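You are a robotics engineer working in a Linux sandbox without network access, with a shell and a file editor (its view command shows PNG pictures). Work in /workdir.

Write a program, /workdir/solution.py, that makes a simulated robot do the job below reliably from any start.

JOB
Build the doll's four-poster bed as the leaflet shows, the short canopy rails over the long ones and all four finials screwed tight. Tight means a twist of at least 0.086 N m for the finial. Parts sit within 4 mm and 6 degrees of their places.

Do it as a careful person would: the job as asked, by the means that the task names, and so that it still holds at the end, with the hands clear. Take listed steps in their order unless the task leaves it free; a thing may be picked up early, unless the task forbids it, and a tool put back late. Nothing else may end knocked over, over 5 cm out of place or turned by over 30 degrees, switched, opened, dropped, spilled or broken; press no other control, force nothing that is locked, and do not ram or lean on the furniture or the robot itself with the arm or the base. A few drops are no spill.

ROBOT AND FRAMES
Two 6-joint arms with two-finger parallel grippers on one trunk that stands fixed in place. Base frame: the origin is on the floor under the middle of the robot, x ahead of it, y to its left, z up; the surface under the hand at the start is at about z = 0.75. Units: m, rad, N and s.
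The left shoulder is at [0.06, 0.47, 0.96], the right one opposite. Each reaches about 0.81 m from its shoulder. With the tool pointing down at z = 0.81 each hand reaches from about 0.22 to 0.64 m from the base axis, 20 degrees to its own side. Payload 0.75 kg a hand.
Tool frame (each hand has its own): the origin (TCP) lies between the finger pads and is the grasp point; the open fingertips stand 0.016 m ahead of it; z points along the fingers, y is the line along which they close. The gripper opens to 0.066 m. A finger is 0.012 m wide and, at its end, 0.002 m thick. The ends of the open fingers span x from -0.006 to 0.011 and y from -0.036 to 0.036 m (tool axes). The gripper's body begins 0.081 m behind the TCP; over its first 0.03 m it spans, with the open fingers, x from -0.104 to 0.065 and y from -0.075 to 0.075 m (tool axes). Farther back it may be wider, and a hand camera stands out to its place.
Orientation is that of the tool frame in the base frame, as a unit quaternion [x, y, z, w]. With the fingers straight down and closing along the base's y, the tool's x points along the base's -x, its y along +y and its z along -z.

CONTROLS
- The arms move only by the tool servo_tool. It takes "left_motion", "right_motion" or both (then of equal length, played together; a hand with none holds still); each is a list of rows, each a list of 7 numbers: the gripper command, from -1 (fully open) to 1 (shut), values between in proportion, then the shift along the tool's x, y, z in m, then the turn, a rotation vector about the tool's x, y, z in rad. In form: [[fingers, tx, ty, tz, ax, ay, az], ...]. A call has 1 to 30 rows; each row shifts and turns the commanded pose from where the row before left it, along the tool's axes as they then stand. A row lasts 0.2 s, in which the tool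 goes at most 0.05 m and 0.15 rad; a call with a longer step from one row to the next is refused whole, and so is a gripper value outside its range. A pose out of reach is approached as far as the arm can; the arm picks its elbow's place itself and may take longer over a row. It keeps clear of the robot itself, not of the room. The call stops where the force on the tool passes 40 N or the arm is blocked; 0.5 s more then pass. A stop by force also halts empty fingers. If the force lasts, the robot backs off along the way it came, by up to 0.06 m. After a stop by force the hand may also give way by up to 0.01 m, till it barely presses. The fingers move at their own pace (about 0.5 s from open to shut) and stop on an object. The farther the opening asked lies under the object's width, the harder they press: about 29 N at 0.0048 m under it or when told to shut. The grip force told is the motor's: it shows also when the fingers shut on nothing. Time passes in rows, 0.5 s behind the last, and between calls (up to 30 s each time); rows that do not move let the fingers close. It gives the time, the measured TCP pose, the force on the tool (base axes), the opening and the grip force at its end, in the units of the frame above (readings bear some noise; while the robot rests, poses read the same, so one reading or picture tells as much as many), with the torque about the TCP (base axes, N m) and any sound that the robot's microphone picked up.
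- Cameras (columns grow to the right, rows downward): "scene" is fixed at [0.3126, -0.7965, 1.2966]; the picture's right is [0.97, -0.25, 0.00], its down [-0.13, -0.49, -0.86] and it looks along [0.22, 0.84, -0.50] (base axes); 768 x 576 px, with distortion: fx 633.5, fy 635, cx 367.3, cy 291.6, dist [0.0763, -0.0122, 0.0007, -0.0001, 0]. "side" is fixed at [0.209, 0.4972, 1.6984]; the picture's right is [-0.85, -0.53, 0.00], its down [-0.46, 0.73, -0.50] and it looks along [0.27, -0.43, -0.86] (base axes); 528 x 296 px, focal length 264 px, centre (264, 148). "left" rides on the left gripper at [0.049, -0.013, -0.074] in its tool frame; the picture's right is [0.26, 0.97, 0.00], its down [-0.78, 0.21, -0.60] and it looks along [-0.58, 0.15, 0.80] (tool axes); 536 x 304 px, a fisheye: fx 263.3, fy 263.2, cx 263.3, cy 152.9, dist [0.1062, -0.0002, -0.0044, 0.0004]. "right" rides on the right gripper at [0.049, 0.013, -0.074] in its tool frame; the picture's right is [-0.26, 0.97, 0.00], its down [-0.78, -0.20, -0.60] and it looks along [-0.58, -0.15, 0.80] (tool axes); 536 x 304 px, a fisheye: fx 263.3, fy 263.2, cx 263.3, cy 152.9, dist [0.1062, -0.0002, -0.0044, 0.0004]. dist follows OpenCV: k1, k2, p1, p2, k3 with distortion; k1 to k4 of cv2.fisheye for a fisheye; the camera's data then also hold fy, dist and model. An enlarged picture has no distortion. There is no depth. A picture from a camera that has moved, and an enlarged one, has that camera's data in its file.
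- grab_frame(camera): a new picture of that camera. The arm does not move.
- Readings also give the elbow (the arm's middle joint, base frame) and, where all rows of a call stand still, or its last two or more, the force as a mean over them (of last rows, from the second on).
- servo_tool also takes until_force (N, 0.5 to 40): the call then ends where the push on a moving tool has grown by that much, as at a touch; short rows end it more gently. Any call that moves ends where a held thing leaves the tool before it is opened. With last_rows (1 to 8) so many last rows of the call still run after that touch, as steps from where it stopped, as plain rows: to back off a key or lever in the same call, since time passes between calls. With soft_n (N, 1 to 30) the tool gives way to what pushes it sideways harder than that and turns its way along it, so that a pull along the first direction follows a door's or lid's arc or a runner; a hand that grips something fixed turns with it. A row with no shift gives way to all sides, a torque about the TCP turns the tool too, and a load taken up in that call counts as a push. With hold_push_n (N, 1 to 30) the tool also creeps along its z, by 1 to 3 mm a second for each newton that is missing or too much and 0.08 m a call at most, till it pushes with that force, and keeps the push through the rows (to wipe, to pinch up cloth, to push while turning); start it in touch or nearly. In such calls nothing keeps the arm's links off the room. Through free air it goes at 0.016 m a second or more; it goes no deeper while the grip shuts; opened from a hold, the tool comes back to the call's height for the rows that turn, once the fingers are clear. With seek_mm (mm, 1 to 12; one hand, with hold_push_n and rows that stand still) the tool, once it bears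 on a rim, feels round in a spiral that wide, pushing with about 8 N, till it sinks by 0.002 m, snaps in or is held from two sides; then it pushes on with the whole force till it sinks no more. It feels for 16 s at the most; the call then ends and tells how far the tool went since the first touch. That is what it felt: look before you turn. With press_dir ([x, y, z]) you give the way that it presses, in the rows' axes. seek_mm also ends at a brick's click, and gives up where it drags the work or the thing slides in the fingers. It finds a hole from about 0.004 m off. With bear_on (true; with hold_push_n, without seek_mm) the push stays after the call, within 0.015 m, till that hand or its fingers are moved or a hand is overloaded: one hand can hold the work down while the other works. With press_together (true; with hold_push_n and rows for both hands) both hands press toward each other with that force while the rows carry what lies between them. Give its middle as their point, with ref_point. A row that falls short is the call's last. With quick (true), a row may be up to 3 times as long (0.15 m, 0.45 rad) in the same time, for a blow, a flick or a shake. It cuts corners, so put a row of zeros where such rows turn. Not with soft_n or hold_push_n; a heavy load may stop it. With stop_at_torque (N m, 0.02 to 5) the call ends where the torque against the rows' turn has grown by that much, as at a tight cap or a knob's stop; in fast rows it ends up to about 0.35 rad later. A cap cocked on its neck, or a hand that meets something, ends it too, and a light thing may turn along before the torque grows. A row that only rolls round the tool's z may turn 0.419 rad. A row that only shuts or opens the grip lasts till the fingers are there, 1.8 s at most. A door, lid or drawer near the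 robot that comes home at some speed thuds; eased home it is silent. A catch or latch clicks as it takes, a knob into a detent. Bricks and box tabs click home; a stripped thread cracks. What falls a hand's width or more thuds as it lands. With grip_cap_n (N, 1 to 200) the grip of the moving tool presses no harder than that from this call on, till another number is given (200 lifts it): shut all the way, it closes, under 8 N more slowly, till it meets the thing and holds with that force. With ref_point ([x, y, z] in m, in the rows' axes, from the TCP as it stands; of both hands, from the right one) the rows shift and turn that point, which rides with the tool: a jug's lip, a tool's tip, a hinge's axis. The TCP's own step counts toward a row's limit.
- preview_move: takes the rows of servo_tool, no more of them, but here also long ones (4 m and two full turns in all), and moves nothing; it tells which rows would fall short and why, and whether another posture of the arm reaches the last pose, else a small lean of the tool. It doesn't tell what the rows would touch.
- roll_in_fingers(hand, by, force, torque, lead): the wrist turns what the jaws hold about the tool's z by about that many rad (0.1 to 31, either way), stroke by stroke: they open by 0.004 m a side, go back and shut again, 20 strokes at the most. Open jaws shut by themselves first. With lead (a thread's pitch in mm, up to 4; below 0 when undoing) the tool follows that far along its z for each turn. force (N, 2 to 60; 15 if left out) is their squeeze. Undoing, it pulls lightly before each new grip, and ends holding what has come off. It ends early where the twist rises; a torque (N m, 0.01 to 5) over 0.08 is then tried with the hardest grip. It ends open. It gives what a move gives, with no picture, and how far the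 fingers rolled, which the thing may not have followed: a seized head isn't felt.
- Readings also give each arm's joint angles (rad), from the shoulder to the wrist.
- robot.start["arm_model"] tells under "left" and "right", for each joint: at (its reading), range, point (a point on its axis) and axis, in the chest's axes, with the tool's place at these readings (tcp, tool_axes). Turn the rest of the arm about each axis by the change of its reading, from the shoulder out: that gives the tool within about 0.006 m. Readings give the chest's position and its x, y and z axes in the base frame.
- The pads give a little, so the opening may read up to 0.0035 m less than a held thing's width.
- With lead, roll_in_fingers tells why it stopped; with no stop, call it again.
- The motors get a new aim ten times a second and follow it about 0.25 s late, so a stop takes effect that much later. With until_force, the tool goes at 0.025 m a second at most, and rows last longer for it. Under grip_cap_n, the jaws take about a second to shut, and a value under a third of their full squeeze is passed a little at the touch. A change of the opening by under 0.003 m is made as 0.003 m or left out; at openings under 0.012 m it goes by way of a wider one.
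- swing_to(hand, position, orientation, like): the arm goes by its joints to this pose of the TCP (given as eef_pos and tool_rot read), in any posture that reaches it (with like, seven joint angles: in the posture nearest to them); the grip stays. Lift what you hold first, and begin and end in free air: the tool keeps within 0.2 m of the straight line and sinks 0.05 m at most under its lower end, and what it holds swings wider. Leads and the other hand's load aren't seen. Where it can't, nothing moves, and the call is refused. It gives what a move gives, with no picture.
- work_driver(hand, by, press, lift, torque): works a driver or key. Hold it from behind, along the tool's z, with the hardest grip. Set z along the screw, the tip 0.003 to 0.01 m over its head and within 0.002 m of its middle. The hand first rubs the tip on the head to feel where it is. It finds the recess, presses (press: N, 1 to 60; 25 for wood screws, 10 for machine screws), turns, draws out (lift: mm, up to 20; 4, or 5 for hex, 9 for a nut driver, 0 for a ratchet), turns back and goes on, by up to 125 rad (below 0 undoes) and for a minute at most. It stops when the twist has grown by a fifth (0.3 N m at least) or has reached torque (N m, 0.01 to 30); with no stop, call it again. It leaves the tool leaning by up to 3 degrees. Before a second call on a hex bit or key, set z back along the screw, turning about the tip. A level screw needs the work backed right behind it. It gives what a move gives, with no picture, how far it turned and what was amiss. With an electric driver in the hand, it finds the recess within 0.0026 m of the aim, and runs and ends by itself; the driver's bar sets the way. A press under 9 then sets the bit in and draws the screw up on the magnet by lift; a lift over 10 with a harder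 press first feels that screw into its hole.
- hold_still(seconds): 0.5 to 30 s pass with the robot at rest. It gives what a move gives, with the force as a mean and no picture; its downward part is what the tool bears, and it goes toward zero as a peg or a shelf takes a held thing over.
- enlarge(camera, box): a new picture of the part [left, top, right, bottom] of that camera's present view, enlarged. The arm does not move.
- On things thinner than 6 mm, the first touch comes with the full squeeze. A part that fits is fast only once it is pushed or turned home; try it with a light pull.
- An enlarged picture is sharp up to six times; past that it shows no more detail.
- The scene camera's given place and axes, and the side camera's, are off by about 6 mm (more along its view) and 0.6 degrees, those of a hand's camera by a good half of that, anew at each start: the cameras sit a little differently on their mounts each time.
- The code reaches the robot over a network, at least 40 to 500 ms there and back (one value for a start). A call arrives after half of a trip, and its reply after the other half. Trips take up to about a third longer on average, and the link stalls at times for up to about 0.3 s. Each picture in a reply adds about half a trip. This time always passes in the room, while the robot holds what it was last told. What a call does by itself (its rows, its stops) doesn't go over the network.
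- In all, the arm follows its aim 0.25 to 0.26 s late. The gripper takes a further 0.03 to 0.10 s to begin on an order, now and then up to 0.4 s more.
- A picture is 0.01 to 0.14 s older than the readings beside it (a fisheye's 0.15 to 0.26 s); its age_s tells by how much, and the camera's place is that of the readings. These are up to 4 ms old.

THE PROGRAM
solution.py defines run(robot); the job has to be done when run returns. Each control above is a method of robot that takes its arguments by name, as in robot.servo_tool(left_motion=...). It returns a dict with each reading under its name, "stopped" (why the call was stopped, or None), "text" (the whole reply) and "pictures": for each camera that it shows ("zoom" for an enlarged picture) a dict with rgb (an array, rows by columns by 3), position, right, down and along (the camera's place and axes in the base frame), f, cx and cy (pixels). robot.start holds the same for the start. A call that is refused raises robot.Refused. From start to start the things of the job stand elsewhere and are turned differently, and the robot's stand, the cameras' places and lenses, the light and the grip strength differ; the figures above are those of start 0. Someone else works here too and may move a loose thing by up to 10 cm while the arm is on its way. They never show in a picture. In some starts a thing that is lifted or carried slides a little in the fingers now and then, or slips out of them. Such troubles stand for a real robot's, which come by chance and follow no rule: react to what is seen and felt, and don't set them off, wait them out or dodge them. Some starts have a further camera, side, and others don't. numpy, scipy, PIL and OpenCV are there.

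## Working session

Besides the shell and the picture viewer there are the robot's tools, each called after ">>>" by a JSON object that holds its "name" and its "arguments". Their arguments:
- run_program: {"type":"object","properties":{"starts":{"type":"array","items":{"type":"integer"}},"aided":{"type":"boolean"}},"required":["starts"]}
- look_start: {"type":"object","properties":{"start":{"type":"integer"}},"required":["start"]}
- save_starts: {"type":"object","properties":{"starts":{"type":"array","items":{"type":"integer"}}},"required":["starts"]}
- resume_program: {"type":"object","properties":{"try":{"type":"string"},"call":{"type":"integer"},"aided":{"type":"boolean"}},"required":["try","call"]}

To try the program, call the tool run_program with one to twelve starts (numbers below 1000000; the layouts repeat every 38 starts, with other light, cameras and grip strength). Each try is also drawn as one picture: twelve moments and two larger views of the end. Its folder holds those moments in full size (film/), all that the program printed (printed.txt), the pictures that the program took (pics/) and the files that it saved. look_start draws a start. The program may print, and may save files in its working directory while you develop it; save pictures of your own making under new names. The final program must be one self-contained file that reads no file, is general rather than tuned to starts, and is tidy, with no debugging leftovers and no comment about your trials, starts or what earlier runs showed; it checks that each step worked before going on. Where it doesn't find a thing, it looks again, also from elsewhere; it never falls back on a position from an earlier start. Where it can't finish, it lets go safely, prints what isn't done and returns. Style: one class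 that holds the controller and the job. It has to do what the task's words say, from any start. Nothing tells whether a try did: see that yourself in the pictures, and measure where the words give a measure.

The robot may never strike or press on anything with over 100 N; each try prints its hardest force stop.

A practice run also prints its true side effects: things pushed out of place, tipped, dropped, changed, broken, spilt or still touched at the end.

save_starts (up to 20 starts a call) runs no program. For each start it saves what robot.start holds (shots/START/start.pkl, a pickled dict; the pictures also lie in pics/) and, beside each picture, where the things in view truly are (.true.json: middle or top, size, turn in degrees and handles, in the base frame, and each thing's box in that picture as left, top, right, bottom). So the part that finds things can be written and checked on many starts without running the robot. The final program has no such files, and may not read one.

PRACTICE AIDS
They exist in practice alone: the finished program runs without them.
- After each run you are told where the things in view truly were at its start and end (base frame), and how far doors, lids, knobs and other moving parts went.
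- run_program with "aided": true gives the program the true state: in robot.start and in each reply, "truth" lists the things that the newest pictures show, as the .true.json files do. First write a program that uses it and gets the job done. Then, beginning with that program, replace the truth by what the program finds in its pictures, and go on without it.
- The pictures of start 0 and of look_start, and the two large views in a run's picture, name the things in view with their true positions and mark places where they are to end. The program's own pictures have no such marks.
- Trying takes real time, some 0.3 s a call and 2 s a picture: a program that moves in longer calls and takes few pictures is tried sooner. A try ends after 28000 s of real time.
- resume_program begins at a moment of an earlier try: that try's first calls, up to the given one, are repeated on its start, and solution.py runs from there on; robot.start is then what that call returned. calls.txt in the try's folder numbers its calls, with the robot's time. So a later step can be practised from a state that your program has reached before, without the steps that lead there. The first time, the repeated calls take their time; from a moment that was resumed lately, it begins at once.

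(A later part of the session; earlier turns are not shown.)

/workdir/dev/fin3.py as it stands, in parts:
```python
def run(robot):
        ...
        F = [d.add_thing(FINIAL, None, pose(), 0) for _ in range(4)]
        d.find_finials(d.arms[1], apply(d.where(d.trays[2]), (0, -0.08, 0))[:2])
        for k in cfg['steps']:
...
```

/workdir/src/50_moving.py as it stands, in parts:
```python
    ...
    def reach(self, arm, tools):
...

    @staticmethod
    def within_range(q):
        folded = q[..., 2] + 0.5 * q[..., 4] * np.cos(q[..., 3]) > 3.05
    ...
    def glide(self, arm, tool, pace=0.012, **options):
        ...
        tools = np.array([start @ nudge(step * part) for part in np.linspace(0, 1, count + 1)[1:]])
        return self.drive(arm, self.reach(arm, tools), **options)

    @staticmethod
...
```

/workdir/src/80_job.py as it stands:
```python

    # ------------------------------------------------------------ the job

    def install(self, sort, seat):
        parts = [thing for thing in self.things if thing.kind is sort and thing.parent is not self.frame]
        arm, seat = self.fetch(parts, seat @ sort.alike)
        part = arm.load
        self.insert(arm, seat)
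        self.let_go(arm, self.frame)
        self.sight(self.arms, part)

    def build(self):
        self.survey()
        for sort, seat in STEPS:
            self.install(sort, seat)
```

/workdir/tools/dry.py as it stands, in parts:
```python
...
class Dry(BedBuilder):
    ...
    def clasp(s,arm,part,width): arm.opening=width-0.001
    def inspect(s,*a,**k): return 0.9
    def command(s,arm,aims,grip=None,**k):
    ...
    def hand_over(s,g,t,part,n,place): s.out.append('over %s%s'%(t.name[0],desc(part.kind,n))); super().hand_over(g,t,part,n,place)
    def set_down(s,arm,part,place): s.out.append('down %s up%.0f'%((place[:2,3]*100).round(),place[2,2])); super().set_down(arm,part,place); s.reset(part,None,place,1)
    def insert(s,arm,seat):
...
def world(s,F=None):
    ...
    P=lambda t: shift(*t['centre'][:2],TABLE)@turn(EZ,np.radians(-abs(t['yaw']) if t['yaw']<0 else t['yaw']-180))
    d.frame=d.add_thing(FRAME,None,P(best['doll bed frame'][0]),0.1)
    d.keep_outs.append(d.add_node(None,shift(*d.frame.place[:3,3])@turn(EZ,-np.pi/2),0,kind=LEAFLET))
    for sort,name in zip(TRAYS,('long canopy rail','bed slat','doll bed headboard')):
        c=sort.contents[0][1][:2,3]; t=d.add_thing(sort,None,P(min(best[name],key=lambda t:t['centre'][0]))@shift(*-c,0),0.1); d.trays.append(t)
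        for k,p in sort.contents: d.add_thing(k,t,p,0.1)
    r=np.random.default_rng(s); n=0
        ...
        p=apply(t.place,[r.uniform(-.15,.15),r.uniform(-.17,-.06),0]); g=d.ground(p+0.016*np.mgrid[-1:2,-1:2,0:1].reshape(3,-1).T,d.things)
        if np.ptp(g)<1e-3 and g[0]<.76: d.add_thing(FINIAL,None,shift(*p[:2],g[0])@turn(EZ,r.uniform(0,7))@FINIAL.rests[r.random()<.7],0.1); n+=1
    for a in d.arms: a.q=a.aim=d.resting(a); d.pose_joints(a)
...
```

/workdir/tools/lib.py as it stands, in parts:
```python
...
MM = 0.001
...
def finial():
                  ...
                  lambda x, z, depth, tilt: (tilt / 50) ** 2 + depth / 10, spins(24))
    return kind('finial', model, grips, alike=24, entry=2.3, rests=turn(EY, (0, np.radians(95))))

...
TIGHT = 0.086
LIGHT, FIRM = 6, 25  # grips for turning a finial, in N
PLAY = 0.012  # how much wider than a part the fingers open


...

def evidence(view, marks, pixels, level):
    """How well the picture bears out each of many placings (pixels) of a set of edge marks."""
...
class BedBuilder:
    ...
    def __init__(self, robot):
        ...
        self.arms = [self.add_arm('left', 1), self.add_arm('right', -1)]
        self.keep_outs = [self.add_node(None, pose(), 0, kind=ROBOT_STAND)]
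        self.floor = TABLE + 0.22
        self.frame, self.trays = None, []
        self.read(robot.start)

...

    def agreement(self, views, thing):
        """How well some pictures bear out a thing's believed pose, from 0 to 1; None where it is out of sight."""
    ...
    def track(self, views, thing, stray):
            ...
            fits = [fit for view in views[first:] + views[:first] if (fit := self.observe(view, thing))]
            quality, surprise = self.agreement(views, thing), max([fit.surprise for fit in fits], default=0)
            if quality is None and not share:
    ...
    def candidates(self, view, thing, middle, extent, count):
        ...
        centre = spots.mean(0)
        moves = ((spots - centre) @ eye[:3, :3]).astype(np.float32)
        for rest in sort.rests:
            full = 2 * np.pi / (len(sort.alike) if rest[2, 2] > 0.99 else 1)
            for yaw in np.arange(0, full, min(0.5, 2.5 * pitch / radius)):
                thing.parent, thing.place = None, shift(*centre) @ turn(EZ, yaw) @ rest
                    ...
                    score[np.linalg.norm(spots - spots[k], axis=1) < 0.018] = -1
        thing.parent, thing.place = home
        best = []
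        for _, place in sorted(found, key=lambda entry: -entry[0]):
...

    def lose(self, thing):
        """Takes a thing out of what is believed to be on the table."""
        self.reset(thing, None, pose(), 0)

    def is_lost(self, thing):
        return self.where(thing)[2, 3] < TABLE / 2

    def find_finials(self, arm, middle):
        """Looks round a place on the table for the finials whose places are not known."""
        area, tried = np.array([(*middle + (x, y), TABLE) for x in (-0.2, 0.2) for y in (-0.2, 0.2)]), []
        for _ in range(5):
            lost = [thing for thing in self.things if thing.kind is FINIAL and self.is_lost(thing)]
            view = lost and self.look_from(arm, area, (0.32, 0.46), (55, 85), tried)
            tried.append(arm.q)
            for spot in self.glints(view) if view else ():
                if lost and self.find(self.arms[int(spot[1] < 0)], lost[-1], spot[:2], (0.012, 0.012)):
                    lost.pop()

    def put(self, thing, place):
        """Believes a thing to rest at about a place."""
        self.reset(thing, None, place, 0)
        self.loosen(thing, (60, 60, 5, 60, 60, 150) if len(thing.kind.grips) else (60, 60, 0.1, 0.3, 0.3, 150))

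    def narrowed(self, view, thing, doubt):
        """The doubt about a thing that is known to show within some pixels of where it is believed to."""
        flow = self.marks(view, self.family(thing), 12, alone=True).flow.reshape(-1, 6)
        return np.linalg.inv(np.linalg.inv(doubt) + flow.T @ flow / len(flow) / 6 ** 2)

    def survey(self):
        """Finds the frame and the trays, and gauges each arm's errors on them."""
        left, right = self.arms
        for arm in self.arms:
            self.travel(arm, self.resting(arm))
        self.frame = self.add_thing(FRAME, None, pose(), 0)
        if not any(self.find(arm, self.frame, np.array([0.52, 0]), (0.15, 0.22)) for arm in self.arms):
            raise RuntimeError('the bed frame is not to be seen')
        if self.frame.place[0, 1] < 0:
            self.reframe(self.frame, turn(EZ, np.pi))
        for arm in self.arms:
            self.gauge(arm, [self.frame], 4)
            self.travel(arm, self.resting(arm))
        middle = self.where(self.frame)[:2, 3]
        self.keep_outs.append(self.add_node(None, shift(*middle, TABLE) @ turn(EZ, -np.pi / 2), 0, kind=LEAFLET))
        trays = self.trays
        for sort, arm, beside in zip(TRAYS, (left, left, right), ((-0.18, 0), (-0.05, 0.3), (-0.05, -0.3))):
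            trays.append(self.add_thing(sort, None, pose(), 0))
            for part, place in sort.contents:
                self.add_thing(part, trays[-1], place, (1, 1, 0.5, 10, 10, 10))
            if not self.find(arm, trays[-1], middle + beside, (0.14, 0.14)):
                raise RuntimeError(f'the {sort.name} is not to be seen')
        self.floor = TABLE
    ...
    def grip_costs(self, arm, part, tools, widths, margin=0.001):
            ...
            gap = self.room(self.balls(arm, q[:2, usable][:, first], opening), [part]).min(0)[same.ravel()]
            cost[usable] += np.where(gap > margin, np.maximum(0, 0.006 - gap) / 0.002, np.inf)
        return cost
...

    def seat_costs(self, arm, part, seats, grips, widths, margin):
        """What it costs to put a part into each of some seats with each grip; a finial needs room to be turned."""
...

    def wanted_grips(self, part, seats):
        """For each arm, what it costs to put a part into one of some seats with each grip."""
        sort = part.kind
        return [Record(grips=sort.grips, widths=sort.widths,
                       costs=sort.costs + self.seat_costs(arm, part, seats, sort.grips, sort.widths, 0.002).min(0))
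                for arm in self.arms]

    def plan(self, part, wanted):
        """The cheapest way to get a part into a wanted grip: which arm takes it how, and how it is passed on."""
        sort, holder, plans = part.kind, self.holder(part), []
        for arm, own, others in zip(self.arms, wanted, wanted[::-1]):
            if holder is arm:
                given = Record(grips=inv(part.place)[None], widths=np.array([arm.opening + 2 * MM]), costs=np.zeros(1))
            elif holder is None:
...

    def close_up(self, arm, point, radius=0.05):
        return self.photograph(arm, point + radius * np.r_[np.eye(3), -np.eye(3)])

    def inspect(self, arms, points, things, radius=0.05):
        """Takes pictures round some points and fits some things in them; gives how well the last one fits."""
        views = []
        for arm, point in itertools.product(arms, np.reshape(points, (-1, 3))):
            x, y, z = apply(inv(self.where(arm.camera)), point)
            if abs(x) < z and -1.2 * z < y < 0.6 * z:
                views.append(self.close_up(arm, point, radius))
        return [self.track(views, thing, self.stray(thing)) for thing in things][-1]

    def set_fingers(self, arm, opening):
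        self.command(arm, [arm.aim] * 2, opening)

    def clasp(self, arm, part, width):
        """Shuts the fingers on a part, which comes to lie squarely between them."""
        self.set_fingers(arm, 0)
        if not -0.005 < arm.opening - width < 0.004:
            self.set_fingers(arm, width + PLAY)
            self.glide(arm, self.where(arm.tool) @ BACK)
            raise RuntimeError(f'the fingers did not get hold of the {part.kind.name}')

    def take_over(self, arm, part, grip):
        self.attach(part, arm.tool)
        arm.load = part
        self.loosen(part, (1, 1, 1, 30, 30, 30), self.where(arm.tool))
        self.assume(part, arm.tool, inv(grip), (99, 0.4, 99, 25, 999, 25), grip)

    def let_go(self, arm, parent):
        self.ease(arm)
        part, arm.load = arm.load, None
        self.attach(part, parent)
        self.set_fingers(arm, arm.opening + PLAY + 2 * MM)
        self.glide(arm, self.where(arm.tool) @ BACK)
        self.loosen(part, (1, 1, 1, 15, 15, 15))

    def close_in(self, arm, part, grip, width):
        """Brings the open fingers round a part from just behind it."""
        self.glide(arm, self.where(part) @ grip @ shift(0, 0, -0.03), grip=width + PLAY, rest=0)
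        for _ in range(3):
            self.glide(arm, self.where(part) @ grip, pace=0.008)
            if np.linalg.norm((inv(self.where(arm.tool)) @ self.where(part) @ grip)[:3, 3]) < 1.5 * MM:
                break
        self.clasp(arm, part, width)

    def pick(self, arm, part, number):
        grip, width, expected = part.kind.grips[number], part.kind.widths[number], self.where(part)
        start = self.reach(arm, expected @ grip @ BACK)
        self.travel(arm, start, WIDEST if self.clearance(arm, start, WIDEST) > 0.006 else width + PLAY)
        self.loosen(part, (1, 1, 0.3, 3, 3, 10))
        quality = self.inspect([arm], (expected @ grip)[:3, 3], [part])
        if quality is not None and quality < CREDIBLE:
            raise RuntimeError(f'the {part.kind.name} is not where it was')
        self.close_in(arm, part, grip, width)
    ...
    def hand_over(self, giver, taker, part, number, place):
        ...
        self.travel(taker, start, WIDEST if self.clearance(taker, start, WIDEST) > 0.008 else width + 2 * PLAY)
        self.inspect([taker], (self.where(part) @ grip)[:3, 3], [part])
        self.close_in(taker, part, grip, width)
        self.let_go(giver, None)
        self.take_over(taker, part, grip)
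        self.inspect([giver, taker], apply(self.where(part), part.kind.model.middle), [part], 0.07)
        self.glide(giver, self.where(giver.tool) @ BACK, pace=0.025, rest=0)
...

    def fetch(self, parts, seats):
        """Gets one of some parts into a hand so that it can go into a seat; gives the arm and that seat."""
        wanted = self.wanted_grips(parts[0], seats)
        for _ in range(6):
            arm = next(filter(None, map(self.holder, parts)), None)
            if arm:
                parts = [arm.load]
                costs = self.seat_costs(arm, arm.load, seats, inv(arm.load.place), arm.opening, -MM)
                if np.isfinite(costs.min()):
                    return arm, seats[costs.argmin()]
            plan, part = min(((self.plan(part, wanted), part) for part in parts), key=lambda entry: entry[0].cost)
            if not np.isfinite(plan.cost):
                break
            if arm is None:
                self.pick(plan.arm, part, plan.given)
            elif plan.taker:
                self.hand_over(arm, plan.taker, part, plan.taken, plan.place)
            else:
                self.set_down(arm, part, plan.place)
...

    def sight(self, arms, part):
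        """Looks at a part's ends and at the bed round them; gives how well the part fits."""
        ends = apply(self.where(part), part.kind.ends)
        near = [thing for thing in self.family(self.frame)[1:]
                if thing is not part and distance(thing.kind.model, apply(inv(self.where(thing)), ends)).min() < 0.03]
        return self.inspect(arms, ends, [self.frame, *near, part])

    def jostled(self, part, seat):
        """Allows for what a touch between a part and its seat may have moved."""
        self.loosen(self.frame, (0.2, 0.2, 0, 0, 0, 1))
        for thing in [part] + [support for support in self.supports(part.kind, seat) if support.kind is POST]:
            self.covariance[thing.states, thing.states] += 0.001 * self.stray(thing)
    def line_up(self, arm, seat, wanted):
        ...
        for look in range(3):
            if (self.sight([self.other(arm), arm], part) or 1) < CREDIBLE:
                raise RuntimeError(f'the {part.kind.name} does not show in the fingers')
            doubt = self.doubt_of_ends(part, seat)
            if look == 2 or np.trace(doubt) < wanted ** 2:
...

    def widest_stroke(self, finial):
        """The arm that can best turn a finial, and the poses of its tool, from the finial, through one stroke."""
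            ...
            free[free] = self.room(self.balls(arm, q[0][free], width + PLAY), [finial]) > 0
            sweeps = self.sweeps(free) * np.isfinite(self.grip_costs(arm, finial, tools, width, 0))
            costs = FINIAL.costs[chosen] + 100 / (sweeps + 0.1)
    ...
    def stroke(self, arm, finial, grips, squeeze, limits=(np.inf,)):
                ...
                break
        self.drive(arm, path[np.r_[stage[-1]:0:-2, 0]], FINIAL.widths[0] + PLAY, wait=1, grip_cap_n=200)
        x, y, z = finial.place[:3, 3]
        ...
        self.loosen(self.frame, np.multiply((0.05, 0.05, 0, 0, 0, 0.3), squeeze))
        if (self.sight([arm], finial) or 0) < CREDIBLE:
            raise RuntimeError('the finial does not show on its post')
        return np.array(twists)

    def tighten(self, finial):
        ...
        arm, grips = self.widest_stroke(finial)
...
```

View /workdir/tmp/a.png

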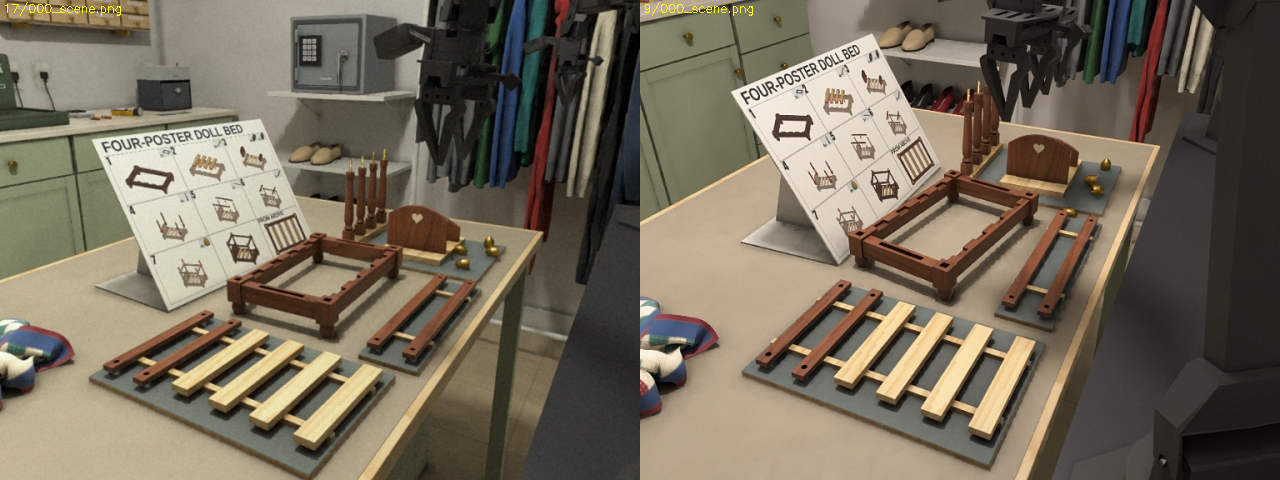

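```bash
cd /workdir && cp -r src tmp/src_v1 && python3 - <<'EOF'
import sys; sys.path.insert(0,'tools')
from ed import *
# models
sub('20',"""    return kind('finial', model, grips, alike=24,""","""    grips += holds(26, [(0, 0, 13)], (10,), (0,), lambda *_: 6, spins(24) @ turn(EX, np.pi / 2))
    return kind('finial', model, grips, alike=24,""")
sub('20',"PLAY = 0.012  # how much wider than a part the fingers open","PLAY = 0.012  # how much wider than a part the fingers open\nCRAMPED = 20  # the cost of a grip that leaves less room than is wanted")
fn('30','reframe','')
sub('30',"self.frame, self.trays = None, []","self.frame, self.trays = None, []\n        self.tight, self.surveyed, self.checked = [], False, False")
sub('30',"""        self.frame, self.trays = None, []
""","""        self.frame, *self.trays = [self.add_thing(sort, None, pose(), 0) for sort in [FRAME] + TRAYS]
        for tray in self.trays:
            for sort, place in tray.kind.contents:
                self.add_thing(sort, tray, place, (1, 1, 0.5, 10, 10, 10))
        self.finials = [self.add_thing(FINIAL, None, pose(), 0) for _ in CORNERS]
""")
# seeing
fn('40','agreement','''
    def agreement(self, views, things, least=12):
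        """How well some pictures bear out the believed poses of some things, from 0 to 1; None if out of sight."""
        doubt = self.looseness(things[0], (0.1, 0.1, 0.1, 1, 1, 1))
        fits = [fine_step(view, marks, doubt, np.zeros(6), 1)
                for view in views if len((marks := self.marks(view, things, 5)).pixel) >= least]
        return np.average([fit.quality for fit in fits], weights=[len(fit.matched) for fit in fits]) if fits else None
''')
sub('40',"self.agreement(views, thing), max","self.agreement(views, [thing]), max")
sub('40',"""        moves = ((spots - centre) @ eye[:3, :3]).astype(np.float32)
""","""        moves = ((spots - centre) @ eye[:3, :3]).astype(np.float32)
        if supports:
            blank(view, level, self.marks(view, supports, 2 ** level).pixel)
""")
sub('40',"for yaw in np.arange(0, full,","for yaw in -np.arange(0, full,")
sub('40',"""        thing.parent, thing.place = home
        best = []""","""        (thing.parent, thing.place), view.slopes, best = home, {}, []""")
sub('25',"def evidence(view,",'''def blank(view, level, pixels):
    """Wipes the edges round some pixels out of a picture's slopes."""
    field = slopes(view, level)
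    for row, column in np.unique(np.rint(pixels[:, ::-1] / 2 ** level).astype(int), axis=0):
        field[row - 1:row + 2, column - 1:column + 2] = 0


def evidence(view,''')
# moving
sub('50',"""        return self.drive(arm, self.reach(arm, tools), **options)
""","""        path = np.unwrap([arm.q, *self.reach(arm, tools)], axis=0)[1:]
        return self.drive(arm, np.clip(path, *JOINT_RANGE + [[-0.08], [0.04]]), **options)
""")
# survey
fn('60','find','''
    def free_arm(self, point):
        """The empty arm that is best placed for a point."""
        return max(self.arms, key=lambda arm: (arm.load is None, arm.side * point[1]))

    def confirm(self, thing):
        """Takes a close look at a thing, if need be from further sides; tells whether it is where it is believed."""
        points = self.corners(thing)
        arm = self.free_arm(points.mean(0))
        tried = [arm.q]
        for _ in range(3):
            view = self.look_from(arm, points, np.add((0.16, 0.3), 0.4 * np.ptp(points, axis=0).max()), (35, 80), tried)
            tried.append(arm.q)
            for other in [self.frame, *self.trays] if view else ():
                if other is not thing:
                    self.observe(view, other)
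            if view and (self.track([view], thing, self.stray(thing)) or 0) > SURE:
                balls = moved(self.where(thing), thing.kind.model.balls * (1, 1, 1, 0))
                middle = apply(self.where(thing), thing.kind.model.middle)
                return self.room(np.r_[balls, [[*middle, 0]]], self.family(thing) + self.keep_outs) > -3 * MM
        return False

    def find(self, arm, thing, middle, extent):
        """Looks for a thing in an area of the table, from several sides if need be."""
        area = np.array([(*(middle + np.multiply(extent, (x, y))), TABLE) for x in (-1, 1) for y in (-1, 1)])
        margin = 0.3 * np.ptp(thing.kind.model.bounds, axis=0).max()
        area[:, :2] += np.sign(area[:, :2] - middle) * margin
        tried, last = [], thing.place
        for _ in range(4):
            view = self.look_from(arm, area, np.array([0.36, 0.48]) * min(1, 0.4 + 5 * max(extent)), (50, 75), tried)
            tried.append(arm.q)
            fits = []
            for place in self.candidates(view, thing, middle, extent, 5) if view else ():
                self.put(thing, place)
                rates = self.relation(thing, arm.camera)
                fit = self.match(view, thing, self.narrowed(view, thing, rates @ self.covariance @ rates.T), True)
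                if fit and fit.quality > 0.45:
                    fits.append((fit.quality, place, fit))
            if fits:
                _, place, fit = max(fits, key=lambda entry: entry[0])
                self.put(thing, place)
                self.learn(self.relation(thing, arm.camera), fit.information, fit.pull)
                self.loosen(thing, (1, 1, 0, 0, 0, 5))
                if not self.surveyed or self.confirm(thing):
                    return True
            self.reset(thing, None, last, 0)
        return False
''')
fn('60','lose','''
    def lose(self, thing):
        """Takes a thing out of what is believed to be on the table; it is kept on the floor below its last place."""
        self.reset(thing, None, shift(*self.where(thing)[:2, 3], 0), 0)
''')
fn('60','find_finials','''
    def find_finials(self, arm, middle):
        """Looks round a place on the table for the finials whose places are not known."""
        area, tried = np.array([(*middle + (x, y), TABLE) for x in (-0.2, 0.2) for y in (-0.2, 0.2)]), []
        for _ in range(4):
            lost = list(filter(self.is_lost, self.finials))
            view = lost and self.look_from(arm, area, (0.32, 0.46), (55, 85), tried)
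            tried.append(arm.q)
            for spot in self.glints(view) if view else ():
                if lost and self.find(self.free_arm(spot), lost[0], spot[:2], (0.012, 0.012)):
                    lost.pop(0)

    def search(self, thing):
        """Looks for a lost thing round its last place, and then all over the kit."""
        for middle in [self.where(other)[:2, 3] for other in [thing, *self.trays[::-1], self.frame]]:
            if thing.kind is FINIAL:
                self.find_finials(self.free_arm(middle), middle)
            else:
                self.find(self.free_arm(middle), thing, middle, (0.14, 0.14))
            if not self.is_lost(thing):
                return
        raise RuntimeError(f'a {thing.kind.name} is not to be seen')
''')
fn('60','survey','''
    def survey(self):
        """Finds the frame and the trays, and gauges each arm's errors on them."""
        self.rest()
        if not any(self.find(arm, self.frame, np.array([0.52, 0]), (0.15, 0.22)) for arm in self.arms):
            raise RuntimeError('the bed frame is not to be seen')
        for arm in self.arms:
            self.gauge(arm, [self.frame], 4)
            self.rest()
        for tray, beside in zip(self.trays, ((-0.18, 0), (-0.05, 0.3), (-0.05, -0.3))):
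            middle = self.where(self.frame)[:2, 3] + beside
            if not self.find(self.free_arm(middle), tray, middle, (0.14, 0.14)):
                raise RuntimeError(f'the {tray.kind.name} is not to be seen')
        self.floor = TABLE
        for arm, tray in zip(self.arms, self.trays[1:]):
            self.gauge(arm, [tray], 3)
            self.gauge(arm, [self.frame, self.trays[0]], 3)
            self.rest()
        for finial in self.finials:
            finial.place = self.where(self.trays[2]) @ shift(0, -0.08, -TABLE)
        self.surveyed = True
''')
sub('30',"""        self.keep_outs = [self.add_node(None, pose(), 0, kind=ROBOT_STAND)]
        self.floor = TABLE + 0.22
""","")
sub('30',"""        self.tight,""","""        self.keep_outs = [self.add_node(None, pose(), 0, kind=ROBOT_STAND),
                          self.add_node(self.trays[2], shift(-0.306, 0.062, 0), 0, kind=LEAFLET)]
        self.floor = TABLE + 0.22  # the arms stay above this till the kit is found
        self.tight,""")
sub('50',"""    @staticmethod
    def resting(arm):""","""    def rest(self):
        for arm in self.arms:
            if np.abs(arm.q - self.resting(arm)).max() > 0.05:
                self.travel(arm, self.resting(arm))

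    @staticmethod
    def resting(arm):""")
# planning
sub('70',"cost[usable] += np.where(gap > margin, np.maximum(0, 0.006 - gap) / 0.002, np.inf)",
"cost[usable] += np.maximum(0, 0.006 - gap) / 0.002 + np.select(\n                [gap > margin, gap > margin - 0.004], [0, CRAMPED * (1 + (margin - gap) / 0.002)], np.inf)")
fn('70','relay','''
    def free_places(self, part, roughness):
        """Poses in which a part could rest on a free spot of a tray."""
        sort, count = part.kind, 400
        spots = np.vstack([apply(self.where(tray), self.random.uniform(*tray.kind.model.bounds, (count, 3)))
                           for tray in self.trays])
        places = turn(EZ, self.random.uniform(0, 2 * np.pi, len(spots))) @ self.random.choice(sort.rests, len(spots))
        places[:, :2, 3] += spots[:, :2]
        under = apply(places, self.random.uniform(*sort.model.bounds + [[-0.012], [0.012]], (40, 3)))
        heights = self.ground(under.reshape(-1, 3), [thing for thing in self.things if thing is not part])
        heights = heights.reshape(len(spots), -1)
        places[:, 2, 3] += heights.max(1)
        return places[(np.ptp(heights, axis=1) < roughness) & (heights.max(1) > TABLE + 4 * MM)]

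    def relay(self, part, giver, given, wanted):
        """The cheapest way to stand a finial on a tray, from where a hand can take it with a wanted grip."""
        places = self.free_places(part, MM)
        places = places[places[:, 2, 2] > 0.99]
        onward = np.full(len(places), np.inf)
        for arm, taken in zip(self.arms, wanted):
            k = np.flatnonzero(np.isfinite(taken.costs) & (taken.grips[:, 1, 1] > 0.99))
            costs = taken.costs[k] + self.grip_costs(arm, part, places[:, None] @ taken.grips[k], taken.widths[k], 0.0015)
            onward = np.minimum(onward, costs.min(1, initial=np.inf))
        places, onward = places[np.argsort(onward)[:40], None] @ part.kind.alike, np.sort(onward)[:40]
        a = np.argsort(given.costs)[:8]
        costs = self.grip_costs(giver, part, places[:, :, None] @ given.grips[a], given.widths[a], 0)
        costs += onward[:, None, None] + given.costs[a]
        i, j, k = np.unravel_index(costs.argmin(), costs.shape)
        return Record(cost=costs[i, j, k] + 5, given=a[k], place=places[i, j], taker=None)

    def aside(self, part, giver, given):
        """The cheapest way to lay a part down, as low as may be, on a free spot."""
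        places, a = self.free_places(part, MM if part.kind is FINIAL else 0.017)[:, None], given.costs.argmin()
        places = (places @ part.kind.alike).reshape(-1, 4, 4)
        costs = self.grip_costs(giver, part, places @ given.grips[a], given.widths[a], 0)
        costs += given.costs[a] + 100 * (apply(places, [part.kind.model.middle])[:, 0, 2] - TABLE)
        return Record(cost=costs.min() + 12, given=a, place=places[costs.argmin()], taker=None) if len(costs) else None
''')
fn('70','sweeps','')
sub('77',"""    def widest_stroke(""","""    def widest_stroke(""")
sub('77',"sweeps = self.sweeps(free) * np.isfinite(self.grip_costs(arm, finial, tools, width, 0))","""sweeps = np.cumprod([np.roll(free, k, 0) for k in range(len(free))], 0).sum(0)
            sweeps *= self.grip_costs(arm, finial, tools, width, 0) < CRAMPED""")
fn('70','seat_costs','')
fn('70','wanted_grips','''
    def wanted_grips(self, part, seats):
        """For each arm, what it costs to get a part into one of some seats from each grip, or by way of the other arm."""
        sort = part.kind
        tools = (self.where(self.frame) @ seats)[:, None] @ sort.grips
        direct = [sort.costs + self.grip_costs(arm, part, tools, sort.widths, 0.002).min(0) for arm in self.arms]
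        wanted = []
        for own, others in zip(direct, direct[::-1]):
            apart = np.linalg.norm((sort.grips - sort.grips[others.argmin()])[:, :3, 3], axis=1) > 0.04
            costs = np.minimum(own, np.where(apart, sort.costs + others.min() + 8, np.inf))
            wanted.append(Record(grips=sort.grips, widths=sort.widths, costs=costs))
        return wanted
''')
fn('70','plan','''
    def plan(self, part, seats):
        """The cheapest way to get a part into one of some seats: which arm takes it how, and how it is passed on."""
        sort, holder, wanted, plans = part.kind, self.holder(part), self.wanted_grips(part, seats), []
        for arm, own, others in zip(self.arms, wanted, wanted[::-1]):
            if holder is arm:
                given = self.present_grip(arm)
                costs = self.grip_costs(arm, part, self.where(self.frame) @ seats @ given.grips, arm.opening, -MM)
                ways = [Record(cost=costs.min() - 3, seat=seats[costs.argmin()])]
            elif holder is None:
                costs = self.grip_costs(arm, part, self.where(part) @ sort.grips, sort.widths)
                given = Record(grips=sort.grips, widths=sort.widths, costs=costs + 0.4 * sort.costs)
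                ways = [Record(cost=(costs + own.costs).min(), given=(costs + own.costs).argmin())]
            else:
                continue
            if given.costs.min() + min(own.costs.min(), others.costs.min()) + 3 < min(way.cost for way in plans + ways):
                ways += [self.relay(part, arm, given, wanted) if sort is FINIAL else self.meeting(part, arm, given, others)]
            if sort is FINIAL and given.costs.min() + CRAMPED < min(way.cost for way in plans + ways):
                ways += [self.aside(part, arm, given)]
            plans += [Record(part=part, arm=arm, **vars(way)) for way in ways if way]
        return min(plans, key=lambda plan: plan.cost)

    @staticmethod
    def present_grip(arm):
        return Record(grips=inv(arm.load.place)[None], widths=np.array([arm.opening + 2 * MM]), costs=np.zeros(1))
''')
# handling
fn('75','inspect','''
    def inspect(self, arms, points, things, radius=0.05):
        """Takes pictures round some points and fits some things in them; gives the pictures."""
        views = []
        for arm, point in itertools.product(arms, np.reshape(points, (-1, 3))):
            x, y, z = apply(inv(self.where(arm.camera)), point)
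            if abs(x) < z and -1.2 * z < y < 0.6 * z:
                views.append(self.photograph(arm, point + radius * np.r_[np.eye(3), -np.eye(3)]))
        for thing in things:
            self.track(views, thing, self.stray(thing))
        return views

    def belied(self, views, things):
        """Whether some pictures speak clearly against the believed poses of some things."""
        return (self.agreement(views, things, 40) or 1) < 0.45
''')
sub('75',"(self.agreement(views, things, 40) or 1) < 0.45","(quality := self.agreement(views, things, 40)) is not None and quality < 0.45")
fn('75','close_up','')
fn('75','clasp','''
    def clasp(self, arm, part, width):
        """Shuts the fingers on a part, which comes to lie squarely between them."""
        self.set_fingers(arm, 0)
        if not -0.005 < arm.opening - width < 0.004:
            raise RuntimeError(f'the fingers did not get hold of the {part.kind.name}')

    def release(self, arm):
        """Opens the fingers and draws them back."""
        self.ease(arm)
        self.set_fingers(arm, arm.opening + PLAY + 2 * MM)
        self.glide(arm, self.where(arm.tool) @ BACK)
''')
sub('75',"self.command(arm, [arm.aim] * 2, opening)","self.command(arm, [arm.aim] * 2, min(opening, WIDEST), grip_cap_n=UNCAPPED)")
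sub('77',"grip_cap_n=200","grip_cap_n=UNCAPPED")
sub('20',"LIGHT, FIRM = 6, 25  # grips for turning a finial, in N","LIGHT, FIRM, UNCAPPED = 6, 25, 200  # limits for the grip, in N")
fn('75','let_go','''
    def let_go(self, arm, parent):
        part, arm.load = arm.load, None
        self.attach(part, parent)
        self.loosen(part, (1, 1, 1, 15, 15, 15))
        self.release(arm)
''')
fn('75','close_in','''
    def close_in(self, arm, part, grip, width):
        """Brings the open fingers round a part from just behind it, less far open where it is cramped."""
        gap = self.room(self.balls(arm, self.reach(arm, self.where(part) @ grip), width + PLAY), [part])
        play = np.clip(PLAY + 2 * (gap - MM), PLAY / 2, PLAY)
        self.glide(arm, self.where(part) @ grip @ shift(0, 0, -0.03), grip=width + play, rest=0)
        for _ in range(3):
            self.glide(arm, self.where(part) @ grip, pace=0.008)
            if np.linalg.norm((inv(self.where(arm.tool)) @ self.where(part) @ grip)[:3, 3]) < 1.5 * MM:
                break
        self.clasp(arm, part, width)
''')
sub('75',"""        quality = self.inspect([arm], (expected @ grip)[:3, 3], [part])
        if quality is not None and quality < CREDIBLE:
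""","""        if self.belied(self.inspect([arm], (expected @ grip)[:3, 3], [part]), [part]):
""")
sub('75',"""        self.inspect([taker], (self.where(part) @ grip)[:3, 3], [part])
        self.close_in(taker, part, grip, width)
        self.let_go(giver, None)
        self.take_over(taker, part, grip)
""","""        if self.belied(self.inspect([taker], (self.where(part) @ grip)[:3, 3], [part]), [part]):
            raise RuntimeError(f'the {part.kind.name} has slid in the fingers')
        self.close_in(taker, part, grip, width)
        giver.load = None
        self.take_over(taker, part, grip)
        self.release(giver)
""")
fn('75','fetch','''
    def fetch(self, parts, seats):
        """Gets one of some parts into a hand so that it can go into a seat; gives the arm and that seat."""
        for _ in range(8):
            parts = list(filter(self.holder, parts)) or parts
            plan = min((self.plan(part, seats) for part in parts), key=lambda plan: plan.cost)
            if not np.isfinite(plan.cost):
                continue
            if not plan.arm.load:
                self.pick(plan.arm, plan.part, plan.given)
            elif hasattr(plan, 'seat'):
                return plan.arm, plan.seat
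            elif plan.taker:
                self.hand_over(plan.arm, plan.taker, plan.part, plan.taken, plan.place)
            else:
                self.set_down(plan.arm, plan.place)
        raise RuntimeError(f'no grip brings the {parts[0].kind.name} to its place')
''')
fn('75','set_down','''
    def set_down(self, arm, place):
        part = arm.load
        self.travel(arm, self.reach(arm, shift(0, 0, HOVER) @ place @ inv(part.place)))
        self.inspect([arm], self.where(arm.tool)[:3, 3], [*self.trays, part])
        self.glide(arm, shift(0, 0, -MM) @ place @ inv(part.place), pace=0.004, free=False)
        self.let_go(arm, None)

    def put_aside(self, arm):
        """Lays what a hand holds down on a free spot."""
        for _ in range(5):
            way = self.aside(arm.load, arm, self.present_grip(arm))
            if way and np.isfinite(way.cost):
                return self.set_down(arm, way.place)
        raise RuntimeError(f'there is no room to put the {arm.load.kind.name} down')
''')
# fitting
fn('76','sight','''
    def sight(self, arms, part):
        """Looks at a part's ends and at the bed round them."""
        ends = apply(self.where(part), part.kind.ends)
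        bed = [thing for thing in self.family(self.frame) if thing is self.frame
               or thing is not part and distance(thing.kind.model, apply(inv(self.where(thing)), ends)).min() < 0.03]
        views = self.inspect(arms, ends, bed + [part])
        for things in bed, [part]:
            if self.belied(views, things):
                raise RuntimeError(f'the {things[0].kind.name} is not where it should be')
''')
sub('76',"""            if (self.sight([self.other(arm), arm], part) or 1) < CREDIBLE:
                raise RuntimeError(f'the {part.kind.name} does not show in the fingers')
""","""            self.sight([self.other(arm), arm], part)
""")
sub('77',"""        if (self.sight([arm], finial) or 0) < CREDIBLE:
            raise RuntimeError('the finial does not show on its post')
""","""        self.sight([arm], finial)
""")
sub('77',"""        self.travel(self.other(arm), self.resting(self.other(arm)))
""","""        self.rest([self.other(arm)])
""")
sub('50',"""    def rest(self):
        for arm in self.arms:""","""    def rest(self, arms=None):
        for arm in arms or self.arms:""")
sub('77',"""        self.glide(arm, self.where(arm.tool) @ BACK)""","""        self.tight.append(finial)
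        self.glide(arm, self.where(arm.tool) @ BACK)""")
open('src/80_job.py','w').write('''
    # ------------------------------------------------------------ the job

    def occupant(self, sort, seat):
        """The part that sits in a seat, or None."""
        sway = 0.0065 if seat[2, 3] > STUD[2] else 0.003
        for part, place in itertools.product(self.family(self.frame), seat @ sort.alike[:4]):
            if part.kind is sort and part.place[2, 2] > np.cos(0.2 if sort is FINIAL else 0.08):
                offset = self.offset(part, place)
                square = sort is not POST or part.place[:3, 0] @ place[:3, 0] > np.cos(0.2)
                if square and np.abs(offset[:, :2]).max() < sway and -0.008 < offset[:, 2].max() < 0.003:
                    return part
        return None

    def loose_parts(self):
        seated = [self.occupant(sort, seat) for sort, seat in STEPS]
        return [thing for thing in self.things if len(thing.kind.grips) and thing not in seated]

    def install(self, sort, seat):
        for arm in self.arms:
            if arm.load and arm.load.kind is not sort:
                self.put_aside(arm)
        parts = [part for part in self.loose_parts() if part.kind is sort]
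        arm, seat = self.fetch(parts, seat @ sort.alike)
        part = arm.load
        self.insert(arm, seat)
        self.let_go(arm, self.frame)
        self.sight(self.arms, part)
        if not self.occupant(sort, seat):
            raise RuntimeError(f'the {sort.name} does not sit in its place')

    def withdraw(self, arm):
        """Takes a hand back from where something went wrong, and sees whether it still holds its part."""
        if arm.load:
            self.set_fingers(arm, 0)
            if arm.opening < 0.003:
                self.lose(arm.load)
                arm.load = None
        if arm.grip == 0 and not arm.load:
            self.release(arm)
        elif self.clearance(arm, arm.q, arm.opening) < 0.008:
            tool = self.where(arm.tool)
            self.glide(arm, shift(0, 0, arm.load.kind.entry + HOVER) @ tool if arm.load else tool @ BACK, pace=0.006)

    def check_load(self, arm):
        """Sees how a part lies in the fingers; if it can't be made out, it is put down and looked for there."""
        part = arm.load
        for _ in range(2):
            self.covariance[part.states, part.states] += 2 * self.stray(part)
            views = self.inspect([arm], self.where(arm.tool)[:3, 3], [part], 0.08)
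            if not self.belied(views, [part]):
                return
        self.put_aside(arm)
        self.lose(part)

    def review(self):
        """Looks the bed and the trays over; what isn't where it should be counts as lost."""
        doubtful = [thing for thing in self.things if not (self.is_lost(thing) or self.holder(thing) or thing in self.trays)]
        for base in [self.frame, self.frame, *self.trays]:
            members = [thing for thing in doubtful if np.linalg.norm((self.where(thing) - self.where(base))[:2, 3]) < 0.17]
            if members:
                points = np.vstack([self.corners(thing) for thing in members])
                arm = self.free_arm(points.mean(0))
                view = self.look_from(arm, points, (0.3, 0.45), (40, 80), [arm.q])
                for thing in members if view else ():
                    if (self.track([view], thing, self.stray(thing)) or 0) > SURE:
                        doubtful.remove(thing)
            if self.frame in doubtful:
                doubtful.remove(self.frame)
                if not self.confirm(self.frame):
                    self.lose(self.frame)
                    return
        for thing in doubtful:
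            if not self.confirm(thing):
                self.lose(thing)

    def recover(self):
        """After a setback: frees the hands and finds out where everything is now."""
        for arm in sorted(self.arms, key=lambda arm: arm.load is not None):
            self.withdraw(arm)
        self.rest()
        for arm in self.arms:
            if arm.load:
                self.check_load(arm)
        self.review()

    def check(self):
        self.review()
        self.rest()
        self.checked = len(self.tasks()) == 1

    def tasks(self):
        """What is still to do, in order, as (words, method, arguments)."""
        if not self.surveyed:
            return [('find the kit and build the bed', self.survey, ())]
        return ([(f'find a {thing.kind.name}', self.search, (thing,)) for thing in self.things if self.is_lost(thing)]
                + [(f'fit a {step[0].name}', self.install, step) for step in STEPS if not self.occupant(*step)]
                + [('tighten a finial', self.tighten, (finial,)) for finial in self.finials if finial not in self.tight]
                + [('check the finished bed', self.check, ())] * (not self.checked))

    def build(self):
        """Works through the tasks; a setback is answered by a fresh look and a new try."""
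        setbacks, shaken = [], False
        while (tasks := self.tasks()) and len(setbacks) < 25 and setbacks.count(len(tasks)) < 6:
            words, method, arguments = ('recover', self.recover, ()) if shaken else tasks[0]
            shaken = not self.attempt(words, method, *arguments)
            setbacks += [len(tasks)] * shaken
        if tasks:
            for arm in self.arms:
                self.attempt('withdraw', self.withdraw, arm)
                if arm.load:
                    self.attempt('let go', self.put_aside, arm)
            self.attempt('take the hands away', self.rest)
            print('Not done:', '; '.join(words for words, _, _ in tasks))

    def attempt(self, words, method, *arguments):
        try:
            method(*arguments)
        except (RuntimeError, self.robot.Refused) as trouble:
            print(f'Setback while trying to {words}: {trouble}')
            return False
        return True
''')
sub('tools/dry.py',"def inspect(s,*a,**k): return 0.9","def inspect(s,*a,**k): return []")
sub('tools/dry.py',"def set_down(s,arm,part,place): s.out","def set_down(s,arm,place): part=arm.load; s.out")
sub('tools/dry.py',"super().set_down(arm,part,place)","super().set_down(arm,place)")
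sub('tools/dry.py',"""    d.frame=d.add_thing(FRAME,None,P(best['doll bed frame'][0]),0.1)
    d.keep_outs.append(d.add_node(None,shift(*d.frame.place[:3,3])@turn(EZ,-np.pi/2),0,kind=LEAFLET))
    for sort,name in zip(TRAYS,""","""    d.frame.place=P(best['doll bed frame'][0])
    for t,name in zip(d.trays,""")
sub('tools/dry.py',"""c=sort.contents[0][1][:2,3]; t=d.add_thing(sort,None,P(min(best[name],key=lambda t:t['centre'][0]))@shift(*-c,0),0.1); d.trays.append(t)
        for k,p in sort.contents: d.add_thing(k,t,p,0.1)""","""c=t.kind.contents[0][1][:2,3]; t.place=P(min(best[name],key=lambda t:t['centre'][0]))@shift(*-c,0)""")
sub('tools/dry.py',"d.add_thing(FINIAL,None,shift(*p[:2],g[0])@turn(EZ,r.uniform(0,7))@FINIAL.rests[r.random()<.7],0.1)","d.finials[n].place=shift(*p[:2],g[0])@turn(EZ,r.uniform(0,7))@FINIAL.rests[r.random()<.7]")
EOF
tools/mk.sh dev/fin3.py; (python3 tools/dry.py 0 1 2 3 4 5 6 7 8 9 > tmp/d1.txt 2>&1 & python3 tools/dry.py 10 11 12 13 14 15 16 17 18 19 > tmp/d2.txt 2>&1; wait); cat tmp/d1.txt tmp/d2.txt | sed 's/  */ /g'| cut -c1-250
```

```text
1914 solution.py
0 [512. 51.] calls 179 rows 1930 overs 4 downs 1 cpu 18 r45/t0 r14/t45 l45/t0 l18/t45
1 [523. -42.] calls 198 rows 2076 overs 5 downs 3 cpu 22 l13/t55 l25/t25 r45/t0 r19/t45
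2 [519. -52.] calls 176 rows 1845 overs 5 downs 0 cpu 17 r45/t0 l25/t15 l14/t45 r17/t45
3 [514. -69.] calls 171 rows 1851 overs 4 downs 0 cpu 13 l12/t45 r45/t0 r19/t45 l23/t25
4 [528. 53.] calls 190 rows 2230 overs 3 downs 3 cpu 20 r23/t25 l19/t45 r13/t55 l45/t0
5 [516. 106.] calls 190 rows 2030 overs 4 downs 2 cpu 20 l22/t35 r10/t55 l45/t0 r20/t35
6 [512. -42.] calls 182 rows 2013 overs 5 downs 0 cpu 19 r45/t0 r19/t45 l46/t0 l12/t45
7 [502. 60.] calls 174 rows 1859 overs 3 downs 1 cpu 19 r14/t45 r45/t0 l20/t45 l45/t0
8 [525. 116.] calls 182 rows 1992 overs 3 downs 2 cpu 21 r20/t45 r10/t55 l45/t0 l19/t35
9 [476. 5.] calls 174 rows 1789 overs 3 downs 1 cpu 16 r45/t0 r22/t45 l45/t0 l17/t45
10 [534. -35.] calls 191 rows 1855 overs 5 downs 2 cpu 17 r45/t0 l14/t45 l45/t0 r14/t45
11 [522. -56.] calls 172 rows 1819 overs 4 downs 0 cpu 15 l23/t25 r45/t0 l13/t55 r18/t35
12 [501. -52.] calls 171 rows 1748 overs 4 downs 0 cpu 15 l45/t0 l15/t45 r18/t35 r45/t0
13 [531. 72.] calls 180 rows 1791 overs 4 downs 1 cpu 15 l20/t45 r20/t25 r10/t55 l45/t0
14 [524. 95.] calls 194 rows 2081 overs 4 downs 3 cpu 19 l45/t0 r11/t55 r21/t35 l20/t45
15 [517. -43.] calls 187 rows 1930 overs 5 downs 1 cpu 18 r19/t45 r45/t0 l12/t45 l46/t0
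16 [520. -91.] calls 175 rows 1882 overs 4 downs 0 cpu 14 l11/t55 r19/t35 r46/t0 l20/t25
 17 13 short rail FAIL no grip brings the short rail to its place fetch 0.2s
17 [574. -3.] calls 183 rows 1783 overs 5 downs 2 cpu 15 l23/t25 r12/t55 l13/t55 r23/t25
18 [520. -53.] calls 170 rows 1732 overs 4 downs 0 cpu 14 r45/t0 r17/t45 l25/t15 l14/t45
19 [514. -12.] calls 178 rows 1846 overs 4 downs 1 cpu 16 l16/t45 r45/t0 l45/t0 r17/t45
```

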